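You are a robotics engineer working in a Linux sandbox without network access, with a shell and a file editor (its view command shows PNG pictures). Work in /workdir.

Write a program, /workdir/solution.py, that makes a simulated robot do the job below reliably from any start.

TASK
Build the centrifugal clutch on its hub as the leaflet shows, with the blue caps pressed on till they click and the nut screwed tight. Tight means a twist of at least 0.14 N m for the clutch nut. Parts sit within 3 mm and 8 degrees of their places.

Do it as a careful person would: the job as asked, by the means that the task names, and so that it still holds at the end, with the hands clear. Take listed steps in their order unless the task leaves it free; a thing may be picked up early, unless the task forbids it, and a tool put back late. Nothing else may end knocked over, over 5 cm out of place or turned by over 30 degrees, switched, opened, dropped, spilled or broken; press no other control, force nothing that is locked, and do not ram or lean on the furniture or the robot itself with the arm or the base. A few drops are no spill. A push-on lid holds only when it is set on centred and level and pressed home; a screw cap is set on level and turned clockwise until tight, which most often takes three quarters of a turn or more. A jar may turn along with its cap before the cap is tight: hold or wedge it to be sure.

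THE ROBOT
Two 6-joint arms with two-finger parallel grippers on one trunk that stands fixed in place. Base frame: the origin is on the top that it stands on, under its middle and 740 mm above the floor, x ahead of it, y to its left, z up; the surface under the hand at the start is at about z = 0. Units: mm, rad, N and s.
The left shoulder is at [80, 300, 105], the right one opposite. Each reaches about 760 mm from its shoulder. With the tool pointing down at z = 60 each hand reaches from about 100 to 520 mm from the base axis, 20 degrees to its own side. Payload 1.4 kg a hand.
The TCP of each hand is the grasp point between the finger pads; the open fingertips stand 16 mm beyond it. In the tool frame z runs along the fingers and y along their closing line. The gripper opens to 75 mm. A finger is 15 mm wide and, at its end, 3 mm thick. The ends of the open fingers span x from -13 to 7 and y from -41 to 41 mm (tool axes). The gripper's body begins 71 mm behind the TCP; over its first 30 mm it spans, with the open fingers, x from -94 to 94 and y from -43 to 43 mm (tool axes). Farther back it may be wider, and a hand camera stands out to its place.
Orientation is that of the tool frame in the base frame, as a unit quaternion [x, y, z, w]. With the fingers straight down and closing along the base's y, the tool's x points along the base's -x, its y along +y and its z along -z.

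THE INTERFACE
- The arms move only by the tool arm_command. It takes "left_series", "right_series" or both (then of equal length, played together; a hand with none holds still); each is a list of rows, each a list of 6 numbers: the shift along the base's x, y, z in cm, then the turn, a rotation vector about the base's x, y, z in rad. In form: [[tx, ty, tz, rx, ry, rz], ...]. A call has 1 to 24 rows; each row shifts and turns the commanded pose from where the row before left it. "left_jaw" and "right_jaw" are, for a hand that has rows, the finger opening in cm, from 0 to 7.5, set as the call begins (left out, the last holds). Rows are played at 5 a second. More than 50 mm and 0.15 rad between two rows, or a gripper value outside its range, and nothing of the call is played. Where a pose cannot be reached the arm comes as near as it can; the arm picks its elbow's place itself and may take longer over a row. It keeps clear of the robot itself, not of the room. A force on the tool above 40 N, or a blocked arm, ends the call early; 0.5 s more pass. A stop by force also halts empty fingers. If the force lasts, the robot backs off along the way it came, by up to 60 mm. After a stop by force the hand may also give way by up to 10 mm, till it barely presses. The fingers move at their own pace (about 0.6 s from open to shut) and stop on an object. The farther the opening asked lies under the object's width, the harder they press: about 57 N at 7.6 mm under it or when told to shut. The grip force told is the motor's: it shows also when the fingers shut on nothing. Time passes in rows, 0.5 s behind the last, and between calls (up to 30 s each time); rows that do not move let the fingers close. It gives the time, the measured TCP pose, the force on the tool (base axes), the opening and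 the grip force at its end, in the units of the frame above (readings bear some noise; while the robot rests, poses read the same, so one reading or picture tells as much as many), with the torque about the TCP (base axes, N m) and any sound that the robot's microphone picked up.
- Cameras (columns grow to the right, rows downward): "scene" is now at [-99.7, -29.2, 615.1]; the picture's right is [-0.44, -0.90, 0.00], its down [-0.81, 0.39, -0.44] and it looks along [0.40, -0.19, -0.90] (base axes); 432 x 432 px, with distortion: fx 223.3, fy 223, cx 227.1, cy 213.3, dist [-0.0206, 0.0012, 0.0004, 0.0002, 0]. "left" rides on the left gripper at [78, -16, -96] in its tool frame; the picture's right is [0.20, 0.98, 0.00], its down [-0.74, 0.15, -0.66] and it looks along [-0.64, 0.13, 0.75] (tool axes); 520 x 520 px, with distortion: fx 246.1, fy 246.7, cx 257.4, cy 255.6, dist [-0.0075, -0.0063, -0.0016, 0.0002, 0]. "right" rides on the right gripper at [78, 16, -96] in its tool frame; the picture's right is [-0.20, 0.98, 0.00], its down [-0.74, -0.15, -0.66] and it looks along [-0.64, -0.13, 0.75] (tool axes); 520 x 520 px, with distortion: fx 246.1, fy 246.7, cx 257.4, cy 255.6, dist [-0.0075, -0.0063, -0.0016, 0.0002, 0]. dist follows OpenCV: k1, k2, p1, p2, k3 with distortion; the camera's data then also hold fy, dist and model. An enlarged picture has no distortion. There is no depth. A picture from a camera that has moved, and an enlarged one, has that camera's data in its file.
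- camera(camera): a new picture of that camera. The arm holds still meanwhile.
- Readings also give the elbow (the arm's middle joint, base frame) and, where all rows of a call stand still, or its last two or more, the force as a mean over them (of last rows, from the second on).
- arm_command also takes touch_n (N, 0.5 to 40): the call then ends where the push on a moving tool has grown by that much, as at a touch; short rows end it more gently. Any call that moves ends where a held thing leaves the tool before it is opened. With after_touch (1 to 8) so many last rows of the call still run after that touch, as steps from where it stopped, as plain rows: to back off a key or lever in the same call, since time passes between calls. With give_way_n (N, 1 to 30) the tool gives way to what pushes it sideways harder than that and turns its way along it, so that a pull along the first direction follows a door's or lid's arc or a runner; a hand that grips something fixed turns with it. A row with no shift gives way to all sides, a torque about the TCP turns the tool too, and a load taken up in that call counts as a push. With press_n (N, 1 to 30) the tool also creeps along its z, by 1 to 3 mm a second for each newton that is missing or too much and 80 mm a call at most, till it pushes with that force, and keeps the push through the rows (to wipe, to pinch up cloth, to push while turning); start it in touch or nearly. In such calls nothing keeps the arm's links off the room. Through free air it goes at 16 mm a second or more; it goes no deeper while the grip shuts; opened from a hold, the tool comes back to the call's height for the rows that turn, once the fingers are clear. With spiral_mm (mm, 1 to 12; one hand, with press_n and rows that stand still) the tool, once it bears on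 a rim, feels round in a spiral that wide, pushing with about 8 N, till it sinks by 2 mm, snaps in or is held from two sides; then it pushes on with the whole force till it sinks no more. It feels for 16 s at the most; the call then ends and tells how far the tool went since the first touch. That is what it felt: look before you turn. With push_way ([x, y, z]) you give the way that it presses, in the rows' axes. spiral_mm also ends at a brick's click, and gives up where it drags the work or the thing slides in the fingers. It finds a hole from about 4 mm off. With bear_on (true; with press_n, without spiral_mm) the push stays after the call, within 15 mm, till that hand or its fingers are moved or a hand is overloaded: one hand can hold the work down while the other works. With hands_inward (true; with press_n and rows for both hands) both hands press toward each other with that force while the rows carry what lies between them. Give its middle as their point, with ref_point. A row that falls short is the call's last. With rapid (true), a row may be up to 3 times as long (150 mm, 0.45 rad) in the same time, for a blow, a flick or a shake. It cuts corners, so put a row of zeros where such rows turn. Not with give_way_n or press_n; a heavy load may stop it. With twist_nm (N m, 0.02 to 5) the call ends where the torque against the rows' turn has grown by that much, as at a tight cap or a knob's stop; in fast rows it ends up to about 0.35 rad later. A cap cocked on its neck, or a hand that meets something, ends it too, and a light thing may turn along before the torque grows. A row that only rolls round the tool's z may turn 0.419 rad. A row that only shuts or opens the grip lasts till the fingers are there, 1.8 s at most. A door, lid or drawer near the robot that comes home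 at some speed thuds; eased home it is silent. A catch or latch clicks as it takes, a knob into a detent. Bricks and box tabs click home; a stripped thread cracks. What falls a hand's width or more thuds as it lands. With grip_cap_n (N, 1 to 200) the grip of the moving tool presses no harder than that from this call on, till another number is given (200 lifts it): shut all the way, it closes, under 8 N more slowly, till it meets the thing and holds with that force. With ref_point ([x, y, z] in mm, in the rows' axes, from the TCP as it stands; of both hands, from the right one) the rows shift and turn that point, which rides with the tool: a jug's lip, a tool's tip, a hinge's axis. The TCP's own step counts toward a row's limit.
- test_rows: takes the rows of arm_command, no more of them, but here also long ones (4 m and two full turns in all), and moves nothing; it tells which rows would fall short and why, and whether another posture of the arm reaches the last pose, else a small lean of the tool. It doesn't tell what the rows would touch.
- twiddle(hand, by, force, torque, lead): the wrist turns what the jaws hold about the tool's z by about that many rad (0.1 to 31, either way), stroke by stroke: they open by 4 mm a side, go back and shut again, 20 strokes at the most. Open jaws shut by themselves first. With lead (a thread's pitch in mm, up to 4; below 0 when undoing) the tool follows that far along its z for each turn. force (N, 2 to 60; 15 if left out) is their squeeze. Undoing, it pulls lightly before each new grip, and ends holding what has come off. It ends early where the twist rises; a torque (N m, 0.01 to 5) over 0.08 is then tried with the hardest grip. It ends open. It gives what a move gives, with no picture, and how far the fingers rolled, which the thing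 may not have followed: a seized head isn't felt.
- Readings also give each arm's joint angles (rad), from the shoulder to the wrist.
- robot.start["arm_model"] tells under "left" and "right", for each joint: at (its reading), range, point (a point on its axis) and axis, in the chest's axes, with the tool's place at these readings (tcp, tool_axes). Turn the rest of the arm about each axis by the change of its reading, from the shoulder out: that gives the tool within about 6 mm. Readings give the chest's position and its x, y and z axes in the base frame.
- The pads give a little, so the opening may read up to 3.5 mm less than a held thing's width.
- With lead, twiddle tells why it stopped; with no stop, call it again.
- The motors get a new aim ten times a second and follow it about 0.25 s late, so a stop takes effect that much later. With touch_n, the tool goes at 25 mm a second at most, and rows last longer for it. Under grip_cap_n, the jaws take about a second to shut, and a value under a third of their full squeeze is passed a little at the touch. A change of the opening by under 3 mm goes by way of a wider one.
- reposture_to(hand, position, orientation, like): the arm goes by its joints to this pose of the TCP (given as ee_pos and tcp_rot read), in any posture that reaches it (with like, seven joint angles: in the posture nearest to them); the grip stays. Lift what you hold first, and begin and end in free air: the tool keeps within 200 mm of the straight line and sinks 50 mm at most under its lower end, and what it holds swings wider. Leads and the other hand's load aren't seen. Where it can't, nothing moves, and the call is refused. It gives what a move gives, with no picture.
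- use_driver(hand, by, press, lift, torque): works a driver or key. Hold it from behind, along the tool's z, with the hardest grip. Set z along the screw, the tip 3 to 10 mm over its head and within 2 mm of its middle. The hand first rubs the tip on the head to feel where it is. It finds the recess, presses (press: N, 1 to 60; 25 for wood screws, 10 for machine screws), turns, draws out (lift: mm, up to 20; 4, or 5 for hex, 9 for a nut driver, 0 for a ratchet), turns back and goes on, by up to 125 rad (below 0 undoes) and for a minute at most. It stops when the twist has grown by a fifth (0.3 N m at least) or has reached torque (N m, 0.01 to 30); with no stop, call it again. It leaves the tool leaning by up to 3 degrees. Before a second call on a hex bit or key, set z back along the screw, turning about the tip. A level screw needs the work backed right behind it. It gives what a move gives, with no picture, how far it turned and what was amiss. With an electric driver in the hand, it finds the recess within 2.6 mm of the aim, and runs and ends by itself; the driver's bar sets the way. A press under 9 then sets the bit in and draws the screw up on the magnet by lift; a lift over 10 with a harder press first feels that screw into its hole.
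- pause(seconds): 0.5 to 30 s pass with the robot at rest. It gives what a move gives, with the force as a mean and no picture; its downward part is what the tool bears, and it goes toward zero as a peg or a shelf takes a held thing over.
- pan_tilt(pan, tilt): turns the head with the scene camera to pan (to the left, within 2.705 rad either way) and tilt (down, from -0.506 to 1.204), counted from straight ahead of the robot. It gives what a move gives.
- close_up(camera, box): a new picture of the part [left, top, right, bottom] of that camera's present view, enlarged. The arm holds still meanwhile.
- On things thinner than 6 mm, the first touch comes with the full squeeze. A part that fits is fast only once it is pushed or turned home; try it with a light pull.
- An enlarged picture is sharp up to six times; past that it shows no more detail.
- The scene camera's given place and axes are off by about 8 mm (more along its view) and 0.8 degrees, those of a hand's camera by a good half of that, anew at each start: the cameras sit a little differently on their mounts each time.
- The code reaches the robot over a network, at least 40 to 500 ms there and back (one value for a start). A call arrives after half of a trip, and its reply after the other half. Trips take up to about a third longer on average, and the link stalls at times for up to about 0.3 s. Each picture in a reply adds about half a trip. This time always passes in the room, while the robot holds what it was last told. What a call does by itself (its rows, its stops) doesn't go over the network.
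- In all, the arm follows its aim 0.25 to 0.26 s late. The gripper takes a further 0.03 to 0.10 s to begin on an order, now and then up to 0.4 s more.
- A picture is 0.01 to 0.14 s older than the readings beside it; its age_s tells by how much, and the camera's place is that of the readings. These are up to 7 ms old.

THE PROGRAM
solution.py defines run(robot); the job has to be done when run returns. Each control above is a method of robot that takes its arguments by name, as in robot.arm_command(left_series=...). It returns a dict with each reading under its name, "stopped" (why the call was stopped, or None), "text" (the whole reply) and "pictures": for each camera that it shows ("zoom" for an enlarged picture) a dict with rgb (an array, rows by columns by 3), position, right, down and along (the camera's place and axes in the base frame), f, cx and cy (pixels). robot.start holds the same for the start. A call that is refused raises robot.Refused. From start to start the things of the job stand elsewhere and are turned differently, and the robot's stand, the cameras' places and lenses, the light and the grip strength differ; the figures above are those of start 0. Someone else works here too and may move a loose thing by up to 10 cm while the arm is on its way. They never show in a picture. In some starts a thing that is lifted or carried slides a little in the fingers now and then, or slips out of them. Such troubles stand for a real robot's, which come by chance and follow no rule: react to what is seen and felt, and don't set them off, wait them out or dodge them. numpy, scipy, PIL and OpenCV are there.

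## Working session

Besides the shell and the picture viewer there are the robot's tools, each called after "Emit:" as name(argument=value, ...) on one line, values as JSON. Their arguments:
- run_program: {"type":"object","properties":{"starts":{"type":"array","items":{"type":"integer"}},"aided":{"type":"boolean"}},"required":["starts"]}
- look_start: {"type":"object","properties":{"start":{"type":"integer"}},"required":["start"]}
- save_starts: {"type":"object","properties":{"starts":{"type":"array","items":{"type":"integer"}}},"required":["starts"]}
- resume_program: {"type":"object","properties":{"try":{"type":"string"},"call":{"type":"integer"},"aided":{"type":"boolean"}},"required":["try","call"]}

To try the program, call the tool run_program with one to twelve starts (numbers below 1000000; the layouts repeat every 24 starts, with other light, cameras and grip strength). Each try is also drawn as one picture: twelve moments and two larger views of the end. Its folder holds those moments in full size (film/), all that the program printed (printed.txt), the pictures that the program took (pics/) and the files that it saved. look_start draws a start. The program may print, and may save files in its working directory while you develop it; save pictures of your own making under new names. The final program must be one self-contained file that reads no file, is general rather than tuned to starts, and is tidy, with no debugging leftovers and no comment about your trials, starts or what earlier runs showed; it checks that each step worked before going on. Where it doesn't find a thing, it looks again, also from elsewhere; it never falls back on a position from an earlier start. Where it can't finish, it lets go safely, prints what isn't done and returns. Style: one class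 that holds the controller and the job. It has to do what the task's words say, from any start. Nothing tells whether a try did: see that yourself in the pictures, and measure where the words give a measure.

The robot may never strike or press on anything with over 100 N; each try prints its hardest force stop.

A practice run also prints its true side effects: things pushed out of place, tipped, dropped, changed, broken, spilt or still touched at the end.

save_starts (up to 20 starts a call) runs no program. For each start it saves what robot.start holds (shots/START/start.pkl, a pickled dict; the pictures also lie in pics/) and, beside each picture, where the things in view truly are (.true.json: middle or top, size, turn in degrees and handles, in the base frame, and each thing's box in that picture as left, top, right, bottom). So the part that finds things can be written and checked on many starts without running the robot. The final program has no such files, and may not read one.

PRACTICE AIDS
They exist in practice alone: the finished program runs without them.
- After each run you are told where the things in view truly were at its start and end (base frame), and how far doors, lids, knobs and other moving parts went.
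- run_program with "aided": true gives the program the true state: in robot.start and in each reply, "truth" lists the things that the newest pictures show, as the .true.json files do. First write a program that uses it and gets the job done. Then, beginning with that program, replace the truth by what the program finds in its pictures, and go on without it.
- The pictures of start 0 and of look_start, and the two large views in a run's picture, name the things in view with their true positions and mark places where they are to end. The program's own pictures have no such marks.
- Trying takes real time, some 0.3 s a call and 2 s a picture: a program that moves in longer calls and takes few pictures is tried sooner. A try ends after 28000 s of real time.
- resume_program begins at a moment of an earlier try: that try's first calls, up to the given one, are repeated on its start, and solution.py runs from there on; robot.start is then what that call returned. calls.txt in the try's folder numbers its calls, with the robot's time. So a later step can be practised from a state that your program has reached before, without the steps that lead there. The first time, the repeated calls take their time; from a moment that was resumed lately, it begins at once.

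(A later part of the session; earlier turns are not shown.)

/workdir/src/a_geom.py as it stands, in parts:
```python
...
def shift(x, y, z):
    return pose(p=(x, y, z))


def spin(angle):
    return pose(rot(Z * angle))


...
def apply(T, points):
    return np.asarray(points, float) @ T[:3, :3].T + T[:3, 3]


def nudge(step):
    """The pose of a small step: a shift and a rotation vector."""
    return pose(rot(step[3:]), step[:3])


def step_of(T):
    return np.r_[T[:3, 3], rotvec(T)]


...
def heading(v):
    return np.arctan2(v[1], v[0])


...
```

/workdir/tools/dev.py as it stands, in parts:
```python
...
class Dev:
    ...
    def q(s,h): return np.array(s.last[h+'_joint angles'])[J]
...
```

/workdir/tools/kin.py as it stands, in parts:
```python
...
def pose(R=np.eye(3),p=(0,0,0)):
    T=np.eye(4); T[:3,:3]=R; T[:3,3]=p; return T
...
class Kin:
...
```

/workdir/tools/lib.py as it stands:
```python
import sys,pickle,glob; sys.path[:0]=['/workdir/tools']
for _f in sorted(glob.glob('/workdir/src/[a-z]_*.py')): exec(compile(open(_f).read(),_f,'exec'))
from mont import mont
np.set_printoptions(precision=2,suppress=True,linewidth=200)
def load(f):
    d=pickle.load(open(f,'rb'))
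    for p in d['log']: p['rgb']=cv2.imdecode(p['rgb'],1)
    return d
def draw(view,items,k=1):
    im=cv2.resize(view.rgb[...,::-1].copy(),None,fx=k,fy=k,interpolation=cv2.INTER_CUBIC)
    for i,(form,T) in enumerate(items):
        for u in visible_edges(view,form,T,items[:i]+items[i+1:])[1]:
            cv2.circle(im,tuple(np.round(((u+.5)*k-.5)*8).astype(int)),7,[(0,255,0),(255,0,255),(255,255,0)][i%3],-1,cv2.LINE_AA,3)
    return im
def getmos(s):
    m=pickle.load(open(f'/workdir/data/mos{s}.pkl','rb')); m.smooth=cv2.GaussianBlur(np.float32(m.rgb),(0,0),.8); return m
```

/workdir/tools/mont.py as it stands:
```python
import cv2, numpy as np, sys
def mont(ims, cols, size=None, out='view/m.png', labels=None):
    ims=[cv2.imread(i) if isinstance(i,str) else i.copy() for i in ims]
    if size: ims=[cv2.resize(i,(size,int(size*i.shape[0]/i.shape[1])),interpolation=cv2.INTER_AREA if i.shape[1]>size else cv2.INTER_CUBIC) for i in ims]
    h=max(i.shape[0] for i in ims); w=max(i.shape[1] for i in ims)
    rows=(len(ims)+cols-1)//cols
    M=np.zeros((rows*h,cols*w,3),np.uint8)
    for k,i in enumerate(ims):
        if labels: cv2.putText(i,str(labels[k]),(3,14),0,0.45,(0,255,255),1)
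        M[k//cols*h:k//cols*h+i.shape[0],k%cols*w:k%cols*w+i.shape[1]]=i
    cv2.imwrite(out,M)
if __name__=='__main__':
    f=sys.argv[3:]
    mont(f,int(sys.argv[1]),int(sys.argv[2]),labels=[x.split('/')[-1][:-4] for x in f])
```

```bash
cd /workdir
cat > tools/kincal.py <<'E'
from lib import *
from kin import Kin,J
from scipy.optimize import least_squares
D=pickle.load(open('data/hubobs.pkl','rb'))
def frames(k,q):
    T=np.eye(4); A=[];P=[]
    for i in range(6):
        A.append(T[:3,:3]@k.ax[i]); P.append(apply(T,k.pt[i])); R=rot(k.ax[i]*(q[i]-k.at[i])); T=T@pose(R,k.pt[i]-R@k.pt[i])
    return T@k.T0,np.array(A),np.array(P)
def grav(k,q):
    T,A,P=frames(k,q)
    ms=[(1,1.5,(P[1]+P[2])/2),(2,1.0,(P[2]+P[3])/2),(3,.45,(P[3]+P[4])/2),(4,.4,P[5]),(5,.7,apply(T,[0,0,-90]))]
    return np.array([sum(A[j]@np.cross((c-P[j])/1000,[0,0,-9.81*m]) for l,m,c in ms if l>=j) for j in range(6)])
mode=sys.argv[1]; RES=[]; XS=[]
for s,e in D.items():
    K={h:Kin(e['start'],h) for h in('left','right')}
    O=[o for o in e['obs'] if o['score']>.68]
    for o in O: o['q']=np.array(o['state'][o['h']+'_joint angles'])[J]; o['g']=grav(K[o['h']],o['q']); o['L']=np.linalg.cholesky(np.linalg.inv(np.linalg.inv(o['info'])+np.diag([.5,.5,.5,.002,.002,.002])**2)).T
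    def f(x,raw=False):
        W=shift(x[0],x[1],0)@spin(x[2]); r=[]
        for o in O:
            p=x[3:].reshape(2,-1)[int(o['h']=='right')]
            dq=p[:6]*DEG
            if 'c' in mode: dq=dq+np.r_[0,p[6:10],0]*DEG*o['g']
            T=frames(K[o['h']],o['q']+dq)[0]
            M=o['M']
            if 'm' in mode: M=M@nudge(np.r_[p[13:16],p[10:13]*DEG])
            if 'b' in mode: T=shift(*K[o['h']].pt[0])@nudge(np.r_[p[16:19],p[19:21]*DEG,0])@shift(*-K[o['h']].pt[0])@T
            d=step_of(inv(o['T'])@M@inv(T)@W); r.append(d if raw else o['L']@d)
        if raw: return np.array(r)
        return np.r_[np.ravel(r),x[3:]/np.tile([3]*6+[.3,.3,1,1]+[.5]*3+[.7]*3+[2,2,2,.5,.5],2)]
    sol=least_squares(f,np.r_[e['W'][:2,3],heading(e['W'][:,0]),np.zeros(42)],loss='soft_l1',x_scale='jac',max_nfev=12)
    r=f(sol.x,True)*[1,1,1,57.3,57.3,57.3]; RES.append(r); P=sol.x[3:].reshape(2,-1); XS+=list(P)
    if len(sys.argv)>2 and s<12: print(s,sol.x[:2].round(1),(sol.x[2]/DEG).round(1),np.sqrt((r**2).mean(0)),P[0,:6].round(1),P[1,:6].round(1))
R=np.vstack(RES); print(mode,'median abs',np.median(abs(R),0),'90%',np.percentile(abs(R),90,axis=0)); print(' mean',np.mean(XS,0)); print(' sd',np.std(XS,0))
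E
(python3 tools/kincal.py o v > /tmp/o1; python3 tools/kincal.py m > /tmp/o2) & (python3 tools/kincal.py cm > /tmp/o3;  python3 tools/kincal.py cmb > /tmp/o4); wait; cat /tmp/o[1-4]
```

```text
0 [ 312.5 -133.8] 43.5 [3.44 1.19 1.44 0.69 0.82 0.19] [-0.9  0.7  0.1  1.   1.2 -0.5] [-0.3 -0.6 -0.1 -0.1 -0.1 -0.6]
1 [303.9  78.7] 45.7 [2.08 2.14 1.41 0.5  0.45 0.23] [-1.8 -0.   0.2  3.9  0.5 -3.3] [ 1.6  0.1  0.  -0.3 -0.1  3.7]
2 [253.5 -82.8] 43.7 [1.48 2.08 1.02 0.47 0.53 0.22] [-0.4 -0.2  0.8  1.5 -0.2  1.6] [-1.1 -0.3  0.3  2.6 -0.6 -1.2]
3 [306.5 169.9] 44.0 [1.69 1.6  5.04 0.9  1.05 0.27] [ 0.4 -0.7  0.3  1.2  0.8  0.9] [-0.2 -0.2  0.5  1.4 -0.8 -2.7]
4 [ 335.7 -417.9] 28.3 [4.03 4.7  2.97 1.07 1.05 0.56] [-0.8  0.6  0.6  0.5  0.4  0.2] [ 0.   0.5 -0.  -0.1  0.1 -0.1]
5 [307.2 -26.2] 45.4 [1.81 1.58 2.16 1.02 0.93 0.27] [-0.9 -0.4  0.2  1.  -2.6  2.2] [ 1.4 -0.6  0.1 -0.2  1.7  1.4]
6 [ 315.9 -132.7] 44.2 [1.09 2.85 2.33 0.81 0.57 0.22] [-2.6  0.1  1.9  1.6 -0.1 -0.5] [ 0.4 -0.7 -0.5 -1.1  0.7 -0.3]
7 [316.5 -75.9] 45.2 [1.32 1.83 1.68 0.28 0.28 0.23] [-0.8 -0.3  0.2  0.5  0.7  4.3] [ 0.9 -0.3 -0.5 -1.3  0.4  1.5]
8 [324.8 -79.3] 44.5 [2.26 1.84 1.16 0.45 0.38 0.18] [-1.1  0.3 -0.6 -1.   1.4  0.6] [ 0.8 -0.4 -0.8 -3.6 -0.2 -1.3]Traceback (most recent call last):
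  File "/workdir/tools/kincal.py", line 18, in <module>
    for o in O: o['q']=np.array(o['state'][o['h']+'_joint angles'])[J]; o['g']=grav(K[o['h']],o['q']); o['L']=np.linalg.cholesky(np.linalg.inv(np.linalg.inv(o['info'])+np.diag([.5,.5,.5,.002,.002,.002])**2)).T
                                                                                                              ~~~~~~~~~~~~~~~~~~^^^^^^^^^^^^^^^^^^^^^^^^^^^^^^^^^^^^^^^^^^^^^^^^^^^^^^^^^^^^^^^^^^^^^^^^^^^^^^^
    r = gufunc(a, signature=signature)
    raise LinAlgError("Matrix is not positive definite")
numpy.linalg.LinAlgError: Matrix is not positive definite
Traceback (most recent call last):
  File "/workdir/tools/kincal.py", line 18, in <module>
    for o in O: o['q']=np.array(o['state'][o['h']+'_joint angles'])[J]; o['g']=grav(K[o['h']],o['q']); o['L']=np.linalg.cholesky(np.linalg.inv(np.linalg.inv(o['info'])+np.diag([.5,.5,.5,.002,.002,.002])**2)).T
                                                                                                              ~~~~~~~~~~~~~~~~~~^^^^^^^^^^^^^^^^^^^^^^^^^^^^^^^^^^^^^^^^^^^^^^^^^^^^^^^^^^^^^^^^^^^^^^^^^^^^^^^
numpy.linalg.LinAlgError: Matrix is not positive definite
Traceback (most recent call last):
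  File "/workdir/tools/kincal.py", line 18, in <module>
    for o in O: o['q']=np.array(o['state'][o['h']+'_joint angles'])[J]; o['g']=grav(K[o['h']],o['q']); o['L']=np.linalg.cholesky(np.linalg.inv(np.linalg.inv(o['info'])+np.diag([.5,.5,.5,.002,.002,.002])**2)).T
                                                                                                              ~~~~~~~~~~~~~~~~~~^^^^^^^^^^^^^^^^^^^^^^^^^^^^^^^^^^^^^^^^^^^^^^^^^^^^^^^^^^^^^^^^^^^^^^^^^^^^^^^
numpy.linalg.LinAlgError: Matrix is not positive definite
Traceback (most recent call last):
  File "/workdir/tools/kincal.py", line 18, in <module>
    for o in O: o['q']=np.array(o['state'][o['h']+'_joint angles'])[J]; o['g']=grav(K[o['h']],o['q']); o['L']=np.linalg.cholesky(np.linalg.inv(np.linalg.inv(o['info'])+np.diag([.5,.5,.5,.002,.002,.002])**2)).T
                                                                                                              ~~~~~~~~~~~~~~~~~~^^^^^^^^^^^^^^^^^^^^^^^^^^^^^^^^^^^^^^^^^^^^^^^^^^^^^^^^^^^^^^^^^^^^^^^^^^^^^^^
numpy.linalg.LinAlgError: Matrix is not positive definite
```

```bash
cd /workdir; ls; ls src tools data | head -120; wc -l src/*.py tools/*.py
```

```text
ba0.pkl
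data
pics
runs
shots
solution.py
src
start0
tools
view
data:
geo.pkl
hub0.pkl
hubfit.pkl
hubobs.pkl
mos0.pkl
mos0.png
mos1.pkl
mos1.png
mos10.pkl
mos10.png
mos11.pkl
mos11.png
mos12.pkl
mos12.png
mos13.pkl
mos13.png
mos14.pkl
mos14.png
mos15.pkl
mos15.png
mos16.pkl
mos16.png
mos17.pkl
mos17.png
mos18.pkl
mos18.png
mos19.pkl
mos19.png
mos2.pkl
mos2.png
mos20.pkl
mos20.png
mos21.pkl
mos21.png
mos22.pkl
mos22.png
mos23.pkl
mos23.png
mos3.pkl
mos3.png
mos4.pkl
mos4.png
mos5.pkl
mos5.png
mos6.pkl
mos6.png
mos7.pkl
mos7.png
mos8.pkl
mos8.png
mos9.pkl
mos9.png
partfit.pkl
s0.pkl
s1.pkl
s10.pkl
s11.pkl
s12.pkl
s13.pkl
s14.pkl
s15.pkl
s16.pkl
s17.pkl
s18.pkl
s19.pkl
s2.pkl
s20.pkl
s21.pkl
s22.pkl
s23.pkl
s3.pkl
s4.pkl
s5.pkl
s6.pkl
s7.pkl
s8.pkl
s9.pkl
truth.pkl

src:
a_geom.py
b_models.py

tools:
__pycache__
ba0.py
dev.py
fitfinger.py
fithub.py
fitparts.py
fitparts2.py
geofit.py
hubs.py
kin.py
kincal.py
lib.py
mont.py
mos.py
  352 src/a_geom.py
   76 src/b_models.py
   38 tools/ba0.py
   71 tools/dev.py
   44 tools/fitfinger.py
   19 tools/fithub.py
   31 tools/fitparts.py
   31 tools/fitparts2.py
   34 tools/geofit.py
   25 tools/hubs.py
   32 tools/kin.py
   35 tools/kincal.py
   16 tools/lib.py
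   14 tools/mont.py
   24 tools/mos.py
  842 total
```

```bash
cd /workdir; cat src/a_geom.py src/b_models.py
```

```text
"""Build a centrifugal clutch on its hub with a two-armed robot.

The arms are soft and their readings are a few millimetres and degrees off, so
every grasp and every fit is steered by the hand's own camera: edge models of
the hub, the parts and the fingertips are fitted to enlarged pictures.
Lengths are in mm, angles in rad, and a pose is a 4 x 4 matrix.
"""
from types import SimpleNamespace as Record

import cv2
import numpy as np
from scipy.spatial.transform import Rotation

DEG = np.pi / 180
X, Y, Z = np.eye(3)


# ---------------------------------------------------------------- poses

def norm(v):
    return np.linalg.norm(v, axis=-1)


def unit(v):
    return v / np.maximum(norm(v), 1e-9)[..., None]


def rot(vector):
    """The rotation matrix of a rotation vector."""
    return cv2.Rodrigues(np.asarray(vector, float))[0]


def rotvec(R):
    return Rotation.from_matrix(R[:3, :3]).as_rotvec()


def pose(R=None, p=(0, 0, 0)):
    T = np.eye(4)
    if R is not None:
        T[:3, :3] = R[:3, :3]
    T[:3, 3] = p
    return T


def shift(x, y, z):
    return pose(p=(x, y, z))


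def spin(angle):
    return pose(rot(Z * angle))


def inv(T):
    return pose(T[:3, :3].T, -T[:3, :3].T @ T[:3, 3])


def apply(T, points):
    return np.asarray(points, float) @ T[:3, :3].T + T[:3, 3]


def nudge(step):
    """The pose of a small step: a shift and a rotation vector."""
    return pose(rot(step[3:]), step[:3])


def step_of(T):
    return np.r_[T[:3, 3], rotvec(T)]


def swing(a, b):
    """The shortest rotation that takes direction a to direction b."""
    axis = np.cross(a, b)
    if norm(axis) < 1e-9:
        axis = np.cross(a, [0.6, 0.8, 0]) * 1e-8
    return rot(axis / norm(axis) * np.arctan2(norm(axis), np.dot(a, b)))


def angle_between(a, b):
    return np.arctan2(norm(np.cross(a, b)), np.dot(a, b))


def heading(v):
    return np.arctan2(v[1], v[0])


def wrap(angle, period=2 * np.pi):
    return (angle + period / 2) % period - period / 2


def polar(radius, angle):
    return np.stack([radius * np.cos(angle), radius * np.sin(angle)], -1)


# ---------------------------------------------------------------- shapes
# A shape has sharp edges (point, tangent), samples of its round walls for
# their outline (x, y, radius, z, slope), and upright solids that hide things.

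def shape(edges=(), walls=(), solids=(), hulls=()):
    return Record(edges=np.reshape(edges, (-1, 6)), walls=np.reshape(walls, (-1, 5)),
                  solids=list(solids), hulls=list(hulls))


def join(*shapes):
    return shape(np.vstack([s.edges for s in shapes]), np.vstack([s.walls for s in shapes]),
                 sum((s.solids for s in shapes), []), sum((s.hulls for s in shapes), []))


def fractions(length, step):
    n = max(1, int(round(length / step)))
    return (np.arange(n) + 0.5) / n


def line(a, b, step=1.5):
    a, b = np.asarray(a, float), np.asarray(b, float)
    t = fractions(norm(b - a), step)[:, None]
    return shape(np.c_[a + t * (b - a), np.tile(unit(b - a), (len(t), 1))])


def rim(radius, z, at=(0, 0)):
    a = 2 * np.pi * fractions(18 * np.sqrt(radius), 1)
    return shape(np.c_[at + polar(radius, a), np.full(len(a), z), polar(1, a + np.pi / 2), 0 * a])


def tube(radius, z0, z1, at=(0, 0), bore=0.0, top_radius=None, step=1.0):
    """A round wall without its rims."""
    top_radius = radius if top_radius is None else top_radius
    slope = (radius - top_radius) / (z1 - z0)
    walls = [(*at, radius + t * (top_radius - radius), z0 + t * (z1 - z0), slope)
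             for t in fractions(z1 - z0, step)]
    solid = Record(at=np.array(at, float), radius=min(radius, top_radius), bore=bore,
                   z0=z0, z1=z1, inside=None)
    return shape(walls=walls, solids=[solid])


def prism(corners, z0, z1, step=1.5):
    """An upright prism over a polygon."""
    corners = np.asarray(corners, float)
    ahead = np.roll(corners, -1, 0) - corners
    sharp = (unit(ahead) * unit(np.roll(ahead, 1, 0))).sum(1) < 0.8
    lines = [line((*c, z), (*(c + d), z), step) for c, d in zip(corners, ahead) for z in (z0, z1)]
    lines += [line((*c, z0), (*c, z1), step) for c in corners[sharp]]
    radius = norm(corners).max() + 1
    inside = np.zeros((int(8 * radius) + 1,) * 2, np.uint8)
    cv2.fillPoly(inside, [np.round(4 * (corners + radius)).astype(np.int32)], 1)
    solid = Record(at=np.zeros(2), radius=radius, bore=0.0, z0=z0, z1=z1,
                   inside=cv2.erode(inside, np.ones((3, 3), np.uint8)) > 0)
    return join(*lines, shape(solids=[solid]))


def outline(form, eye):
    """Points and tangents of all the edges and contours of a shape seen from eye."""
    found = [form.edges]
    if len(form.walls):
        at, (radius, z, slope) = form.walls[:, :2], form.walls[:, 2:].T
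        cosine = (radius - slope * (eye[2] - z)) / np.maximum(norm(eye[:2] - at), 1e-6)
        seen = np.abs(cosine) < 0.95
        for side in (-1, 1):
            out = polar(1, heading((eye[:2] - at).T) + side * np.arccos(np.clip(cosine, -1, 1)))
            tangent = unit(np.c_[-slope[:, None] * out, np.ones(len(z))])
            found.append(np.c_[at + radius[:, None] * out, z, tangent][seen])
    for hull in form.hulls:
        rays = (hull - eye) @ swing(Z, unit(hull.mean(0) - eye))
        ring = hull[cv2.convexHull(np.float32(rays[:, :2] / rays[:, 2:] * 1000), returnPoints=False)[:, 0]]
        found += [line(a, b, 0.8).edges for a, b in zip(ring, np.roll(ring, -1, 0))
                  if max(a[2], b[2]) > hull[:, 2].min() + 1]
    return np.vstack(found)


def hidden(form, points, eye, margin):
    """Which points have one of the shape's solids, grown by margin, between them and eye."""
    ray = eye - points
    rise = np.where(np.abs(ray[:, 2]) < 1e-6, 1e-6, ray[:, 2])
    run = np.maximum((ray[:, :2] ** 2).sum(1), 1e-9)
    result = np.zeros(len(points), bool)
    for solid in form.solids:
        ta, tb = (solid.z0 + 0.1 - points[:, 2]) / rise, (solid.z1 - 0.1 - points[:, 2]) / rise
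        t0, t1 = np.maximum(np.minimum(ta, tb), 0), np.minimum(np.maximum(ta, tb), 1)
        start = points[:, :2] - solid.at
        nearest = np.clip(-(start * ray[:, :2]).sum(1) / run, t0, t1)
        hit = (t0 < t1) & (norm(start + nearest[:, None] * ray[:, :2]) < solid.radius + margin)
        if hit.any() and (solid.bore or solid.inside is not None):
            t = t0[hit, None] + (t1 - t0)[hit, None] * np.linspace(0, 1, 12)
            path = start[hit, None] + t[..., None] * ray[hit, None, :2]
            if solid.inside is None:
                hit[hit] = norm(path).max(1) > solid.bore - margin
            else:
                cell = np.clip(np.round(4 * (path + solid.radius)), 0, len(solid.inside) - 1).astype(int)
                hit[hit] = solid.inside[cell[..., 1], cell[..., 0]].any(1)
        result |= hit
    return result


# ---------------------------------------------------------------- pictures

def make_view(picture):
    """A picture with its lens and the camera's pose as the robot reads it."""
    axes = np.array([picture["right"], picture["down"], picture["along"]]).T
    lens = np.array([[picture["f"], 0, picture["cx"]],
                     [0, picture.get("fy", picture["f"]), picture["cy"]], [0, 0, 1]])
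    return Record(rgb=picture["rgb"], smooth=cv2.GaussianBlur(np.float32(picture["rgb"]), (0, 0), 0.8),
                  lens=lens, f=picture["f"], dist=np.array(picture.get("dist", np.zeros(5)), float),
                  pose=pose(Rotation.from_matrix(axes).as_matrix(), picture["position"]),
                  masked=np.zeros(picture["rgb"].shape[:2], np.uint8))


def project(view, points):
    """The pixels of points given in the camera's frame."""
    points = np.asarray(points, float)
    xy = np.clip(points[..., :2] / np.maximum(points[..., 2:], 1), -1.7, 1.7)
    if view.dist.any():
        k1, k2, p1, p2, k3 = view.dist
        x, y, r2 = xy[..., 0], xy[..., 1], (xy ** 2).sum(-1)
        gain = 1 + r2 * (k1 + r2 * (k2 + r2 * k3))
        xy = np.stack([x * gain + 2 * p1 * x * y + p2 * (r2 + 2 * x * x),
                       y * gain + 2 * p2 * x * y + p1 * (r2 + 2 * y * y)], -1)
    return xy * np.diag(view.lens)[:2] + view.lens[:2, 2]


def on_plane(view, pixels, z):
    """Where the rays through these pixels meet the level plane at height z."""
    xy = cv2.undistortPoints(np.array(pixels, float).reshape(-1, 1, 2), view.lens, view.dist)[:, 0]
    rays = np.c_[xy, np.ones(len(xy))] @ view.pose[:3, :3].T
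    return view.pose[:3, 3] + rays * (z - view.pose[2, 3]) / np.minimum(rays[:, 2:], -1e-3)


def sample(image, pixels):
    pixels = np.float32(pixels)
    return cv2.remap(image, pixels[..., 0], pixels[..., 1], cv2.INTER_LINEAR,
                     borderMode=cv2.BORDER_REPLICATE)


def in_picture(view, pixels, border=3):
    size = np.array(view.masked.shape[::-1])
    cell = np.clip(np.round(pixels), 0, size - 1).astype(int)
    within = ((pixels > border) & (pixels < size - 1 - border)).all(-1)
    return within & (view.masked[cell[..., 1], cell[..., 0]] == 0)


def visible_edges(view, form, T, others=()):
    """Points, pixels and picture normals of the edges that a shape at T shows to the camera."""
    eye = inv(T)[:3, 3]
    edges = outline(form, eye)
    points = apply(T, edges[:, :3])
    pixels = project(view, points)
    along = project(view, points + edges[:, 3:] @ T[:3, :3].T * 0.1) - pixels
    keep = in_picture(view, pixels) & (points[:, 2] > 20)
    keep &= norm(along) > 0.02 * view.f / np.maximum(points[:, 2], 20)
    keep[keep] = ~hidden(form, edges[keep, :3], eye, -0.1)
    for other, where in others:
        back = inv(where)
        keep[keep] = ~hidden(other, apply(back, points[keep]), back[:3, 3], 0.6)
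    return edges[keep, :3], pixels[keep], unit(along[keep]) @ [[0, 1], [-1, 0]]


def edge_profiles(view, pixels, normals, reach):
    """The colour contrast across each edge point, for offsets from -reach to reach."""
    offsets = np.arange(-reach - 1, reach + 2)
    across = pixels[:, None] + offsets[:, None] * normals[:, None]
    side = (normals @ [[0, 1.3], [-1.3, 0]])[:, None]
    colour = sum(sample(view.smooth, across + k * side) for k in (-1, 0, 1)) / 3
    level = colour[:, 1:-1].mean(-1)
    return norm(colour[:, 2:] - colour[:, :-2]) / np.sqrt((level + 25) / 125) / 2


def nearest_edges(view, pixels, normals, reach):
    """For each point the offset of the likeliest picture edge, and how much it counts."""
    span = int(np.ceil(reach)) + 1
    contrast = edge_profiles(view, pixels, normals, span)
    before, here, after = contrast[:, :-2], contrast[:, 1:-1], contrast[:, 2:]
    offsets = np.arange(1 - span, span)
    strength = np.where((here >= before) & (here > after), np.clip(here - 1.3, 0, None), 0)
    strength = strength / (strength + 2.5)
    best = (strength * np.exp(-(offsets / (0.8 * reach)) ** 2)).argmax(1)
    a, b, c, weight = (v[np.arange(len(best)), best] for v in (before, here, after, strength))
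    return offsets[best] + np.clip((c - a) / np.maximum(2 * (2 * b - a - c), 1e-6), -0.5, 0.5), weight


def fit(view, form, T, spread, reach, others=(), prior=None):
    """Fit a shape's pose T (camera frame) to the picture's edges.

    spread holds the six standard deviations of the pose about prior in the shape's own axes,
    and reach is how many pixels the first guess may be off. The score is the share of the
    shape's edges that the picture confirms.
    """
    prior = T if prior is None else prior
    stiffness = np.diag(1 / np.square(spread)) if np.ndim(spread) == 1 else np.linalg.inv(spread)
    reaches = [max(2.5, reach * 0.62 ** k) for k in range(3 + int(np.log(max(reach / 2.5, 1)) / 0.48))]
    for reach in reaches:
        points, pixels, normals = visible_edges(view, form, T, others)
        if len(points) < 12:
            return Record(pose=prior, score=0.0, count=0, info=np.zeros((6, 6)))
        offset, weight = nearest_edges(view, pixels, normals, reach)
        seen = apply(T, points)
        pull = np.c_[normals, -(normals * seen[:, :2]).sum(1) / seen[:, 2]] * view.f / seen[:, 2:]
        pull = pull @ T[:3, :3]
        J = np.c_[pull, np.cross(points, pull)]
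        drift, step = step_of(inv(prior) @ T), np.zeros(6)
        for scale in (0.6, 0.4, 0.3):
            w = weight / (1 + ((offset - J @ step) / (scale * reach)) ** 2) ** 2 / (0.6 * reach) ** 2
            info = J.T @ (J * w[:, None])
            step = np.linalg.solve(info + stiffness, J.T @ (w * offset) - stiffness @ drift)
        T = T @ nudge(step)
    score = np.mean(np.minimum(1.5 * weight, 1) * np.exp(-((offset - J @ step) / 1.3) ** 2))
    return Record(pose=T, score=score, count=len(points), info=info)


def edge_field(image):
    """Per pixel the edge direction as a doubled-angle vector, long where the edge is clear."""
    image = cv2.GaussianBlur(np.float32(image), (0, 0), 0.7)
    gx, gy = (cv2.Sobel(image, -1, dx, 1 - dx, scale=1 / 8) for dx in (1, 0))
    xx, yy, xy = (gx * gx).sum(-1), (gy * gy).sum(-1), (gx * gy).sum(-1)
    floor = 0.4 * (image.mean(-1) + 25)
    return np.dstack([xx - yy, 2 * xy]) / (xx + yy + floor)[..., None]


def match_edges(field, pixels, normals, centre):
    """For each place of the field, how well edges drawn round centre match when moved there."""
    half = int(np.abs(pixels - centre).max()) + 2
    cells = np.round(pixels - centre).astype(int) + half
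    kernel = np.zeros((2 * half + 1, 2 * half + 1, 2), np.float32)
    np.add.at(kernel, (cells[:, 1], cells[:, 0]), polar(1 / len(cells), 2 * heading(normals.T)))
    return sum(cv2.filter2D(field[..., k], -1, kernel[..., k], borderType=cv2.BORDER_CONSTANT)
               for k in (0, 1))


def search(view, form, guesses, radius, grain, others=(), keep=3):
    """The best poses among the guesses (camera frame), each slid sideways by up to radius."""
    scale = min(1.0, guesses[0][2, 3] / view.f / grain)
    field = edge_field(cv2.resize(view.rgb, None, fx=scale, fy=scale, interpolation=cv2.INTER_AREA))
    field[cv2.resize(view.masked, field.shape[1::-1], interpolation=cv2.INTER_NEAREST) > 0] = 0
    grid = np.dstack(np.meshgrid(np.arange(field.shape[1]), np.arange(field.shape[0])))
    found = []
    for T in guesses:
        points, pixels, normals = visible_edges(view, form, T, others)
        if len(points) < 12:
            continue
        pixels = (pixels + 0.5) * scale - 0.5
        centre, cell = np.round(pixels.mean(0)), apply(T, points.mean(0))[2] / view.f / scale
        away = norm(grid - centre) * cell / radius
        score = np.where(away < 1, match_edges(field, pixels, normals, centre) * (1 - 0.15 * away ** 2), -1)
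        for _ in range(keep):
            row, column = np.unravel_index(score.argmax(), score.shape)
            found.append((score[row, column], shift(*(grid[row, column] - centre) * cell, 0) @ T))
            score[max(row - 3, 0):row + 4, max(column - 3, 0):column + 4] = -1
    return [T for _, T in sorted(found, key=lambda item: -item[0])[:keep]]


def locate(view, form, guesses, radius, grain, spread, others=(), keep=3):
    """Search round the guesses and return the best of the fits, or None."""
    fits = [fit(view, form, T, spread, max(3.0, 2.2 * grain * view.f / T[2, 3]), others)
            for T in search(view, form, guesses, radius, grain, others, keep)]
    return max(fits, key=lambda result: result.score, default=None)


# ---------------------------------------------------------------- the clutch
# Every part has its origin in the middle of its foot and its axis along z.

PIN_CIRCLE = 37.7
BASE_HALF, BASE_TOP, DISC_TOP = 72.0, 8.0, 39.1
LONG_PIN_TOP, SHORT_PIN_TOP, SHAFT_TOP = 65.9, 52.9, 103.9


def sleeve(radius, height, chamfer, bore=0.0, closed=False):
    """A short tube with a chamfered top."""
    wall = tube(radius, 0, height - chamfer)
    rims = [rim(radius, 0.4 * chamfer), rim(radius, height - chamfer), rim(radius - 0.95 * chamfer, height),
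            tube(radius, height - chamfer, height, top_radius=radius - chamfer), rim(bore, 0)]
    return join(wall, *rims, *([] if closed else [rim(bore, height)]))


def spindle_shape():
    pieces = [tube(49.85, 33.7, DISC_TOP), rim(49.85, DISC_TOP), rim(49.85, 33.7), rim(14.2, 41.3),
              tube(7.5, 41.3, 87), tube(5, 89, 102.4), rim(4.35, SHAFT_TOP)]
    for k in range(6):
        at = polar(PIN_CIRCLE, 60 * k * DEG)
        radius, tip, top = (2.5, 1.77, SHORT_PIN_TOP) if k % 2 else (3.5, 2.47, LONG_PIN_TOP)
        pieces += [tube(radius, DISC_TOP, top - 1.5, at), rim(tip, top, at)]
    return join(*pieces)


def base_shape(yaw):
    return prism(polar(BASE_HALF * 2 ** 0.5, yaw + (45 + 90 * np.arange(4)) * DEG), 0.7, BASE_TOP, 3)


def shoe_shape():
    """Its origin is the hub's axis, and its pivot hole lies on the x axis."""
    body, lining = np.linspace(-13.7, 89.8, 15) * DEG, np.linspace(12.2, 89.3, 13) * DEG
    return join(prism(np.r_[polar(49.16, body), polar(24.3, body[::-1])], 0, 15.4),
                prism(np.r_[polar(51.64, lining), polar(48, lining[::-1])], 0, 14.9),
                rim(6.6, 15.4, polar(PIN_CIRCLE, 0)), rim(6.6, 15.4, polar(PIN_CIRCLE, 60 * DEG)))


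def plate_shape():
    holes = [rim(4.16, 1.7, polar(PIN_CIRCLE, 120 * k * DEG)) for k in range(3)]
    return join(tube(47.08, 0, 1.7, bore=22.1), rim(47.08, 1.7), tube(24.3, 1.7, 10.3, bore=22.1),
                rim(24.3, 10.3), rim(22.1, 10.3), rim(22.1, 0.4), *holes)


def drum_shape():
    teeth = (np.arange(48) // 4 * 30 + np.tile([-11, -2, 2, 11], 12)) * DEG
    sprocket = prism(polar(np.tile([18, 22.7, 22.7, 18], 12), teeth), 41.5, 46, 2.5)
    sprocket.edges = sprocket.edges[sprocket.edges[:, 2] > 45.9]
    return join(tube(55.5, 0, 32), rim(55.5, 0), rim(54.9, 32.8), sprocket,
                tube(14.6, 33, 47.5), rim(14.6, 47.5), rim(11.9, 47.5))


SHAPES = {
    "bush": sleeve(5.85, 16, 0.9, 4.23),
    "damper": sleeve(6.2, 14, 1.1, 2.92),
    "shoe": shoe_shape(),
    "plate": plate_shape(),
    "cap": sleeve(6.55, 10, 1.05, 3.9, closed=True),
    "bearing": join(tube(11.37, 0, 48), *[rim(r, z) for r in (11.4, 8.24) for z in (0, 48)]),
    "drum": drum_shape(),
    "washer": sleeve(14, 2.9, 0.45, 5.9),
    "nut": join(prism(polar(10.97, 60 * np.arange(6) * DEG), 0, 15, 1), rim(5.24, 15), rim(5.24, 0)),
}
SPINDLE = spindle_shape()

# One finger in the tool frame, with y counted from its pad: the tip and the wider root.
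FINGER_TIP = np.array([[4.72, 0, 15.75], [4.72, 2.84, 15.75], [-6.9, 0, 15.75], [-6.9, 2.84, 15.75],
                       [4.67, 0, -14], [4.67, 8.26, -14], [-30.3, 0, -14], [-30.3, 7, -14]])
FINGER_ROOT = np.r_[FINGER_TIP[4:], [[18, 0, -56], [18, 30, -56], [-62, 0, -56], [-62, 26, -56]]]


def both_fingers(corners, opening):
    corners = corners + Y * opening / 2
    return [corners, corners * [1, -1, 1]]
```

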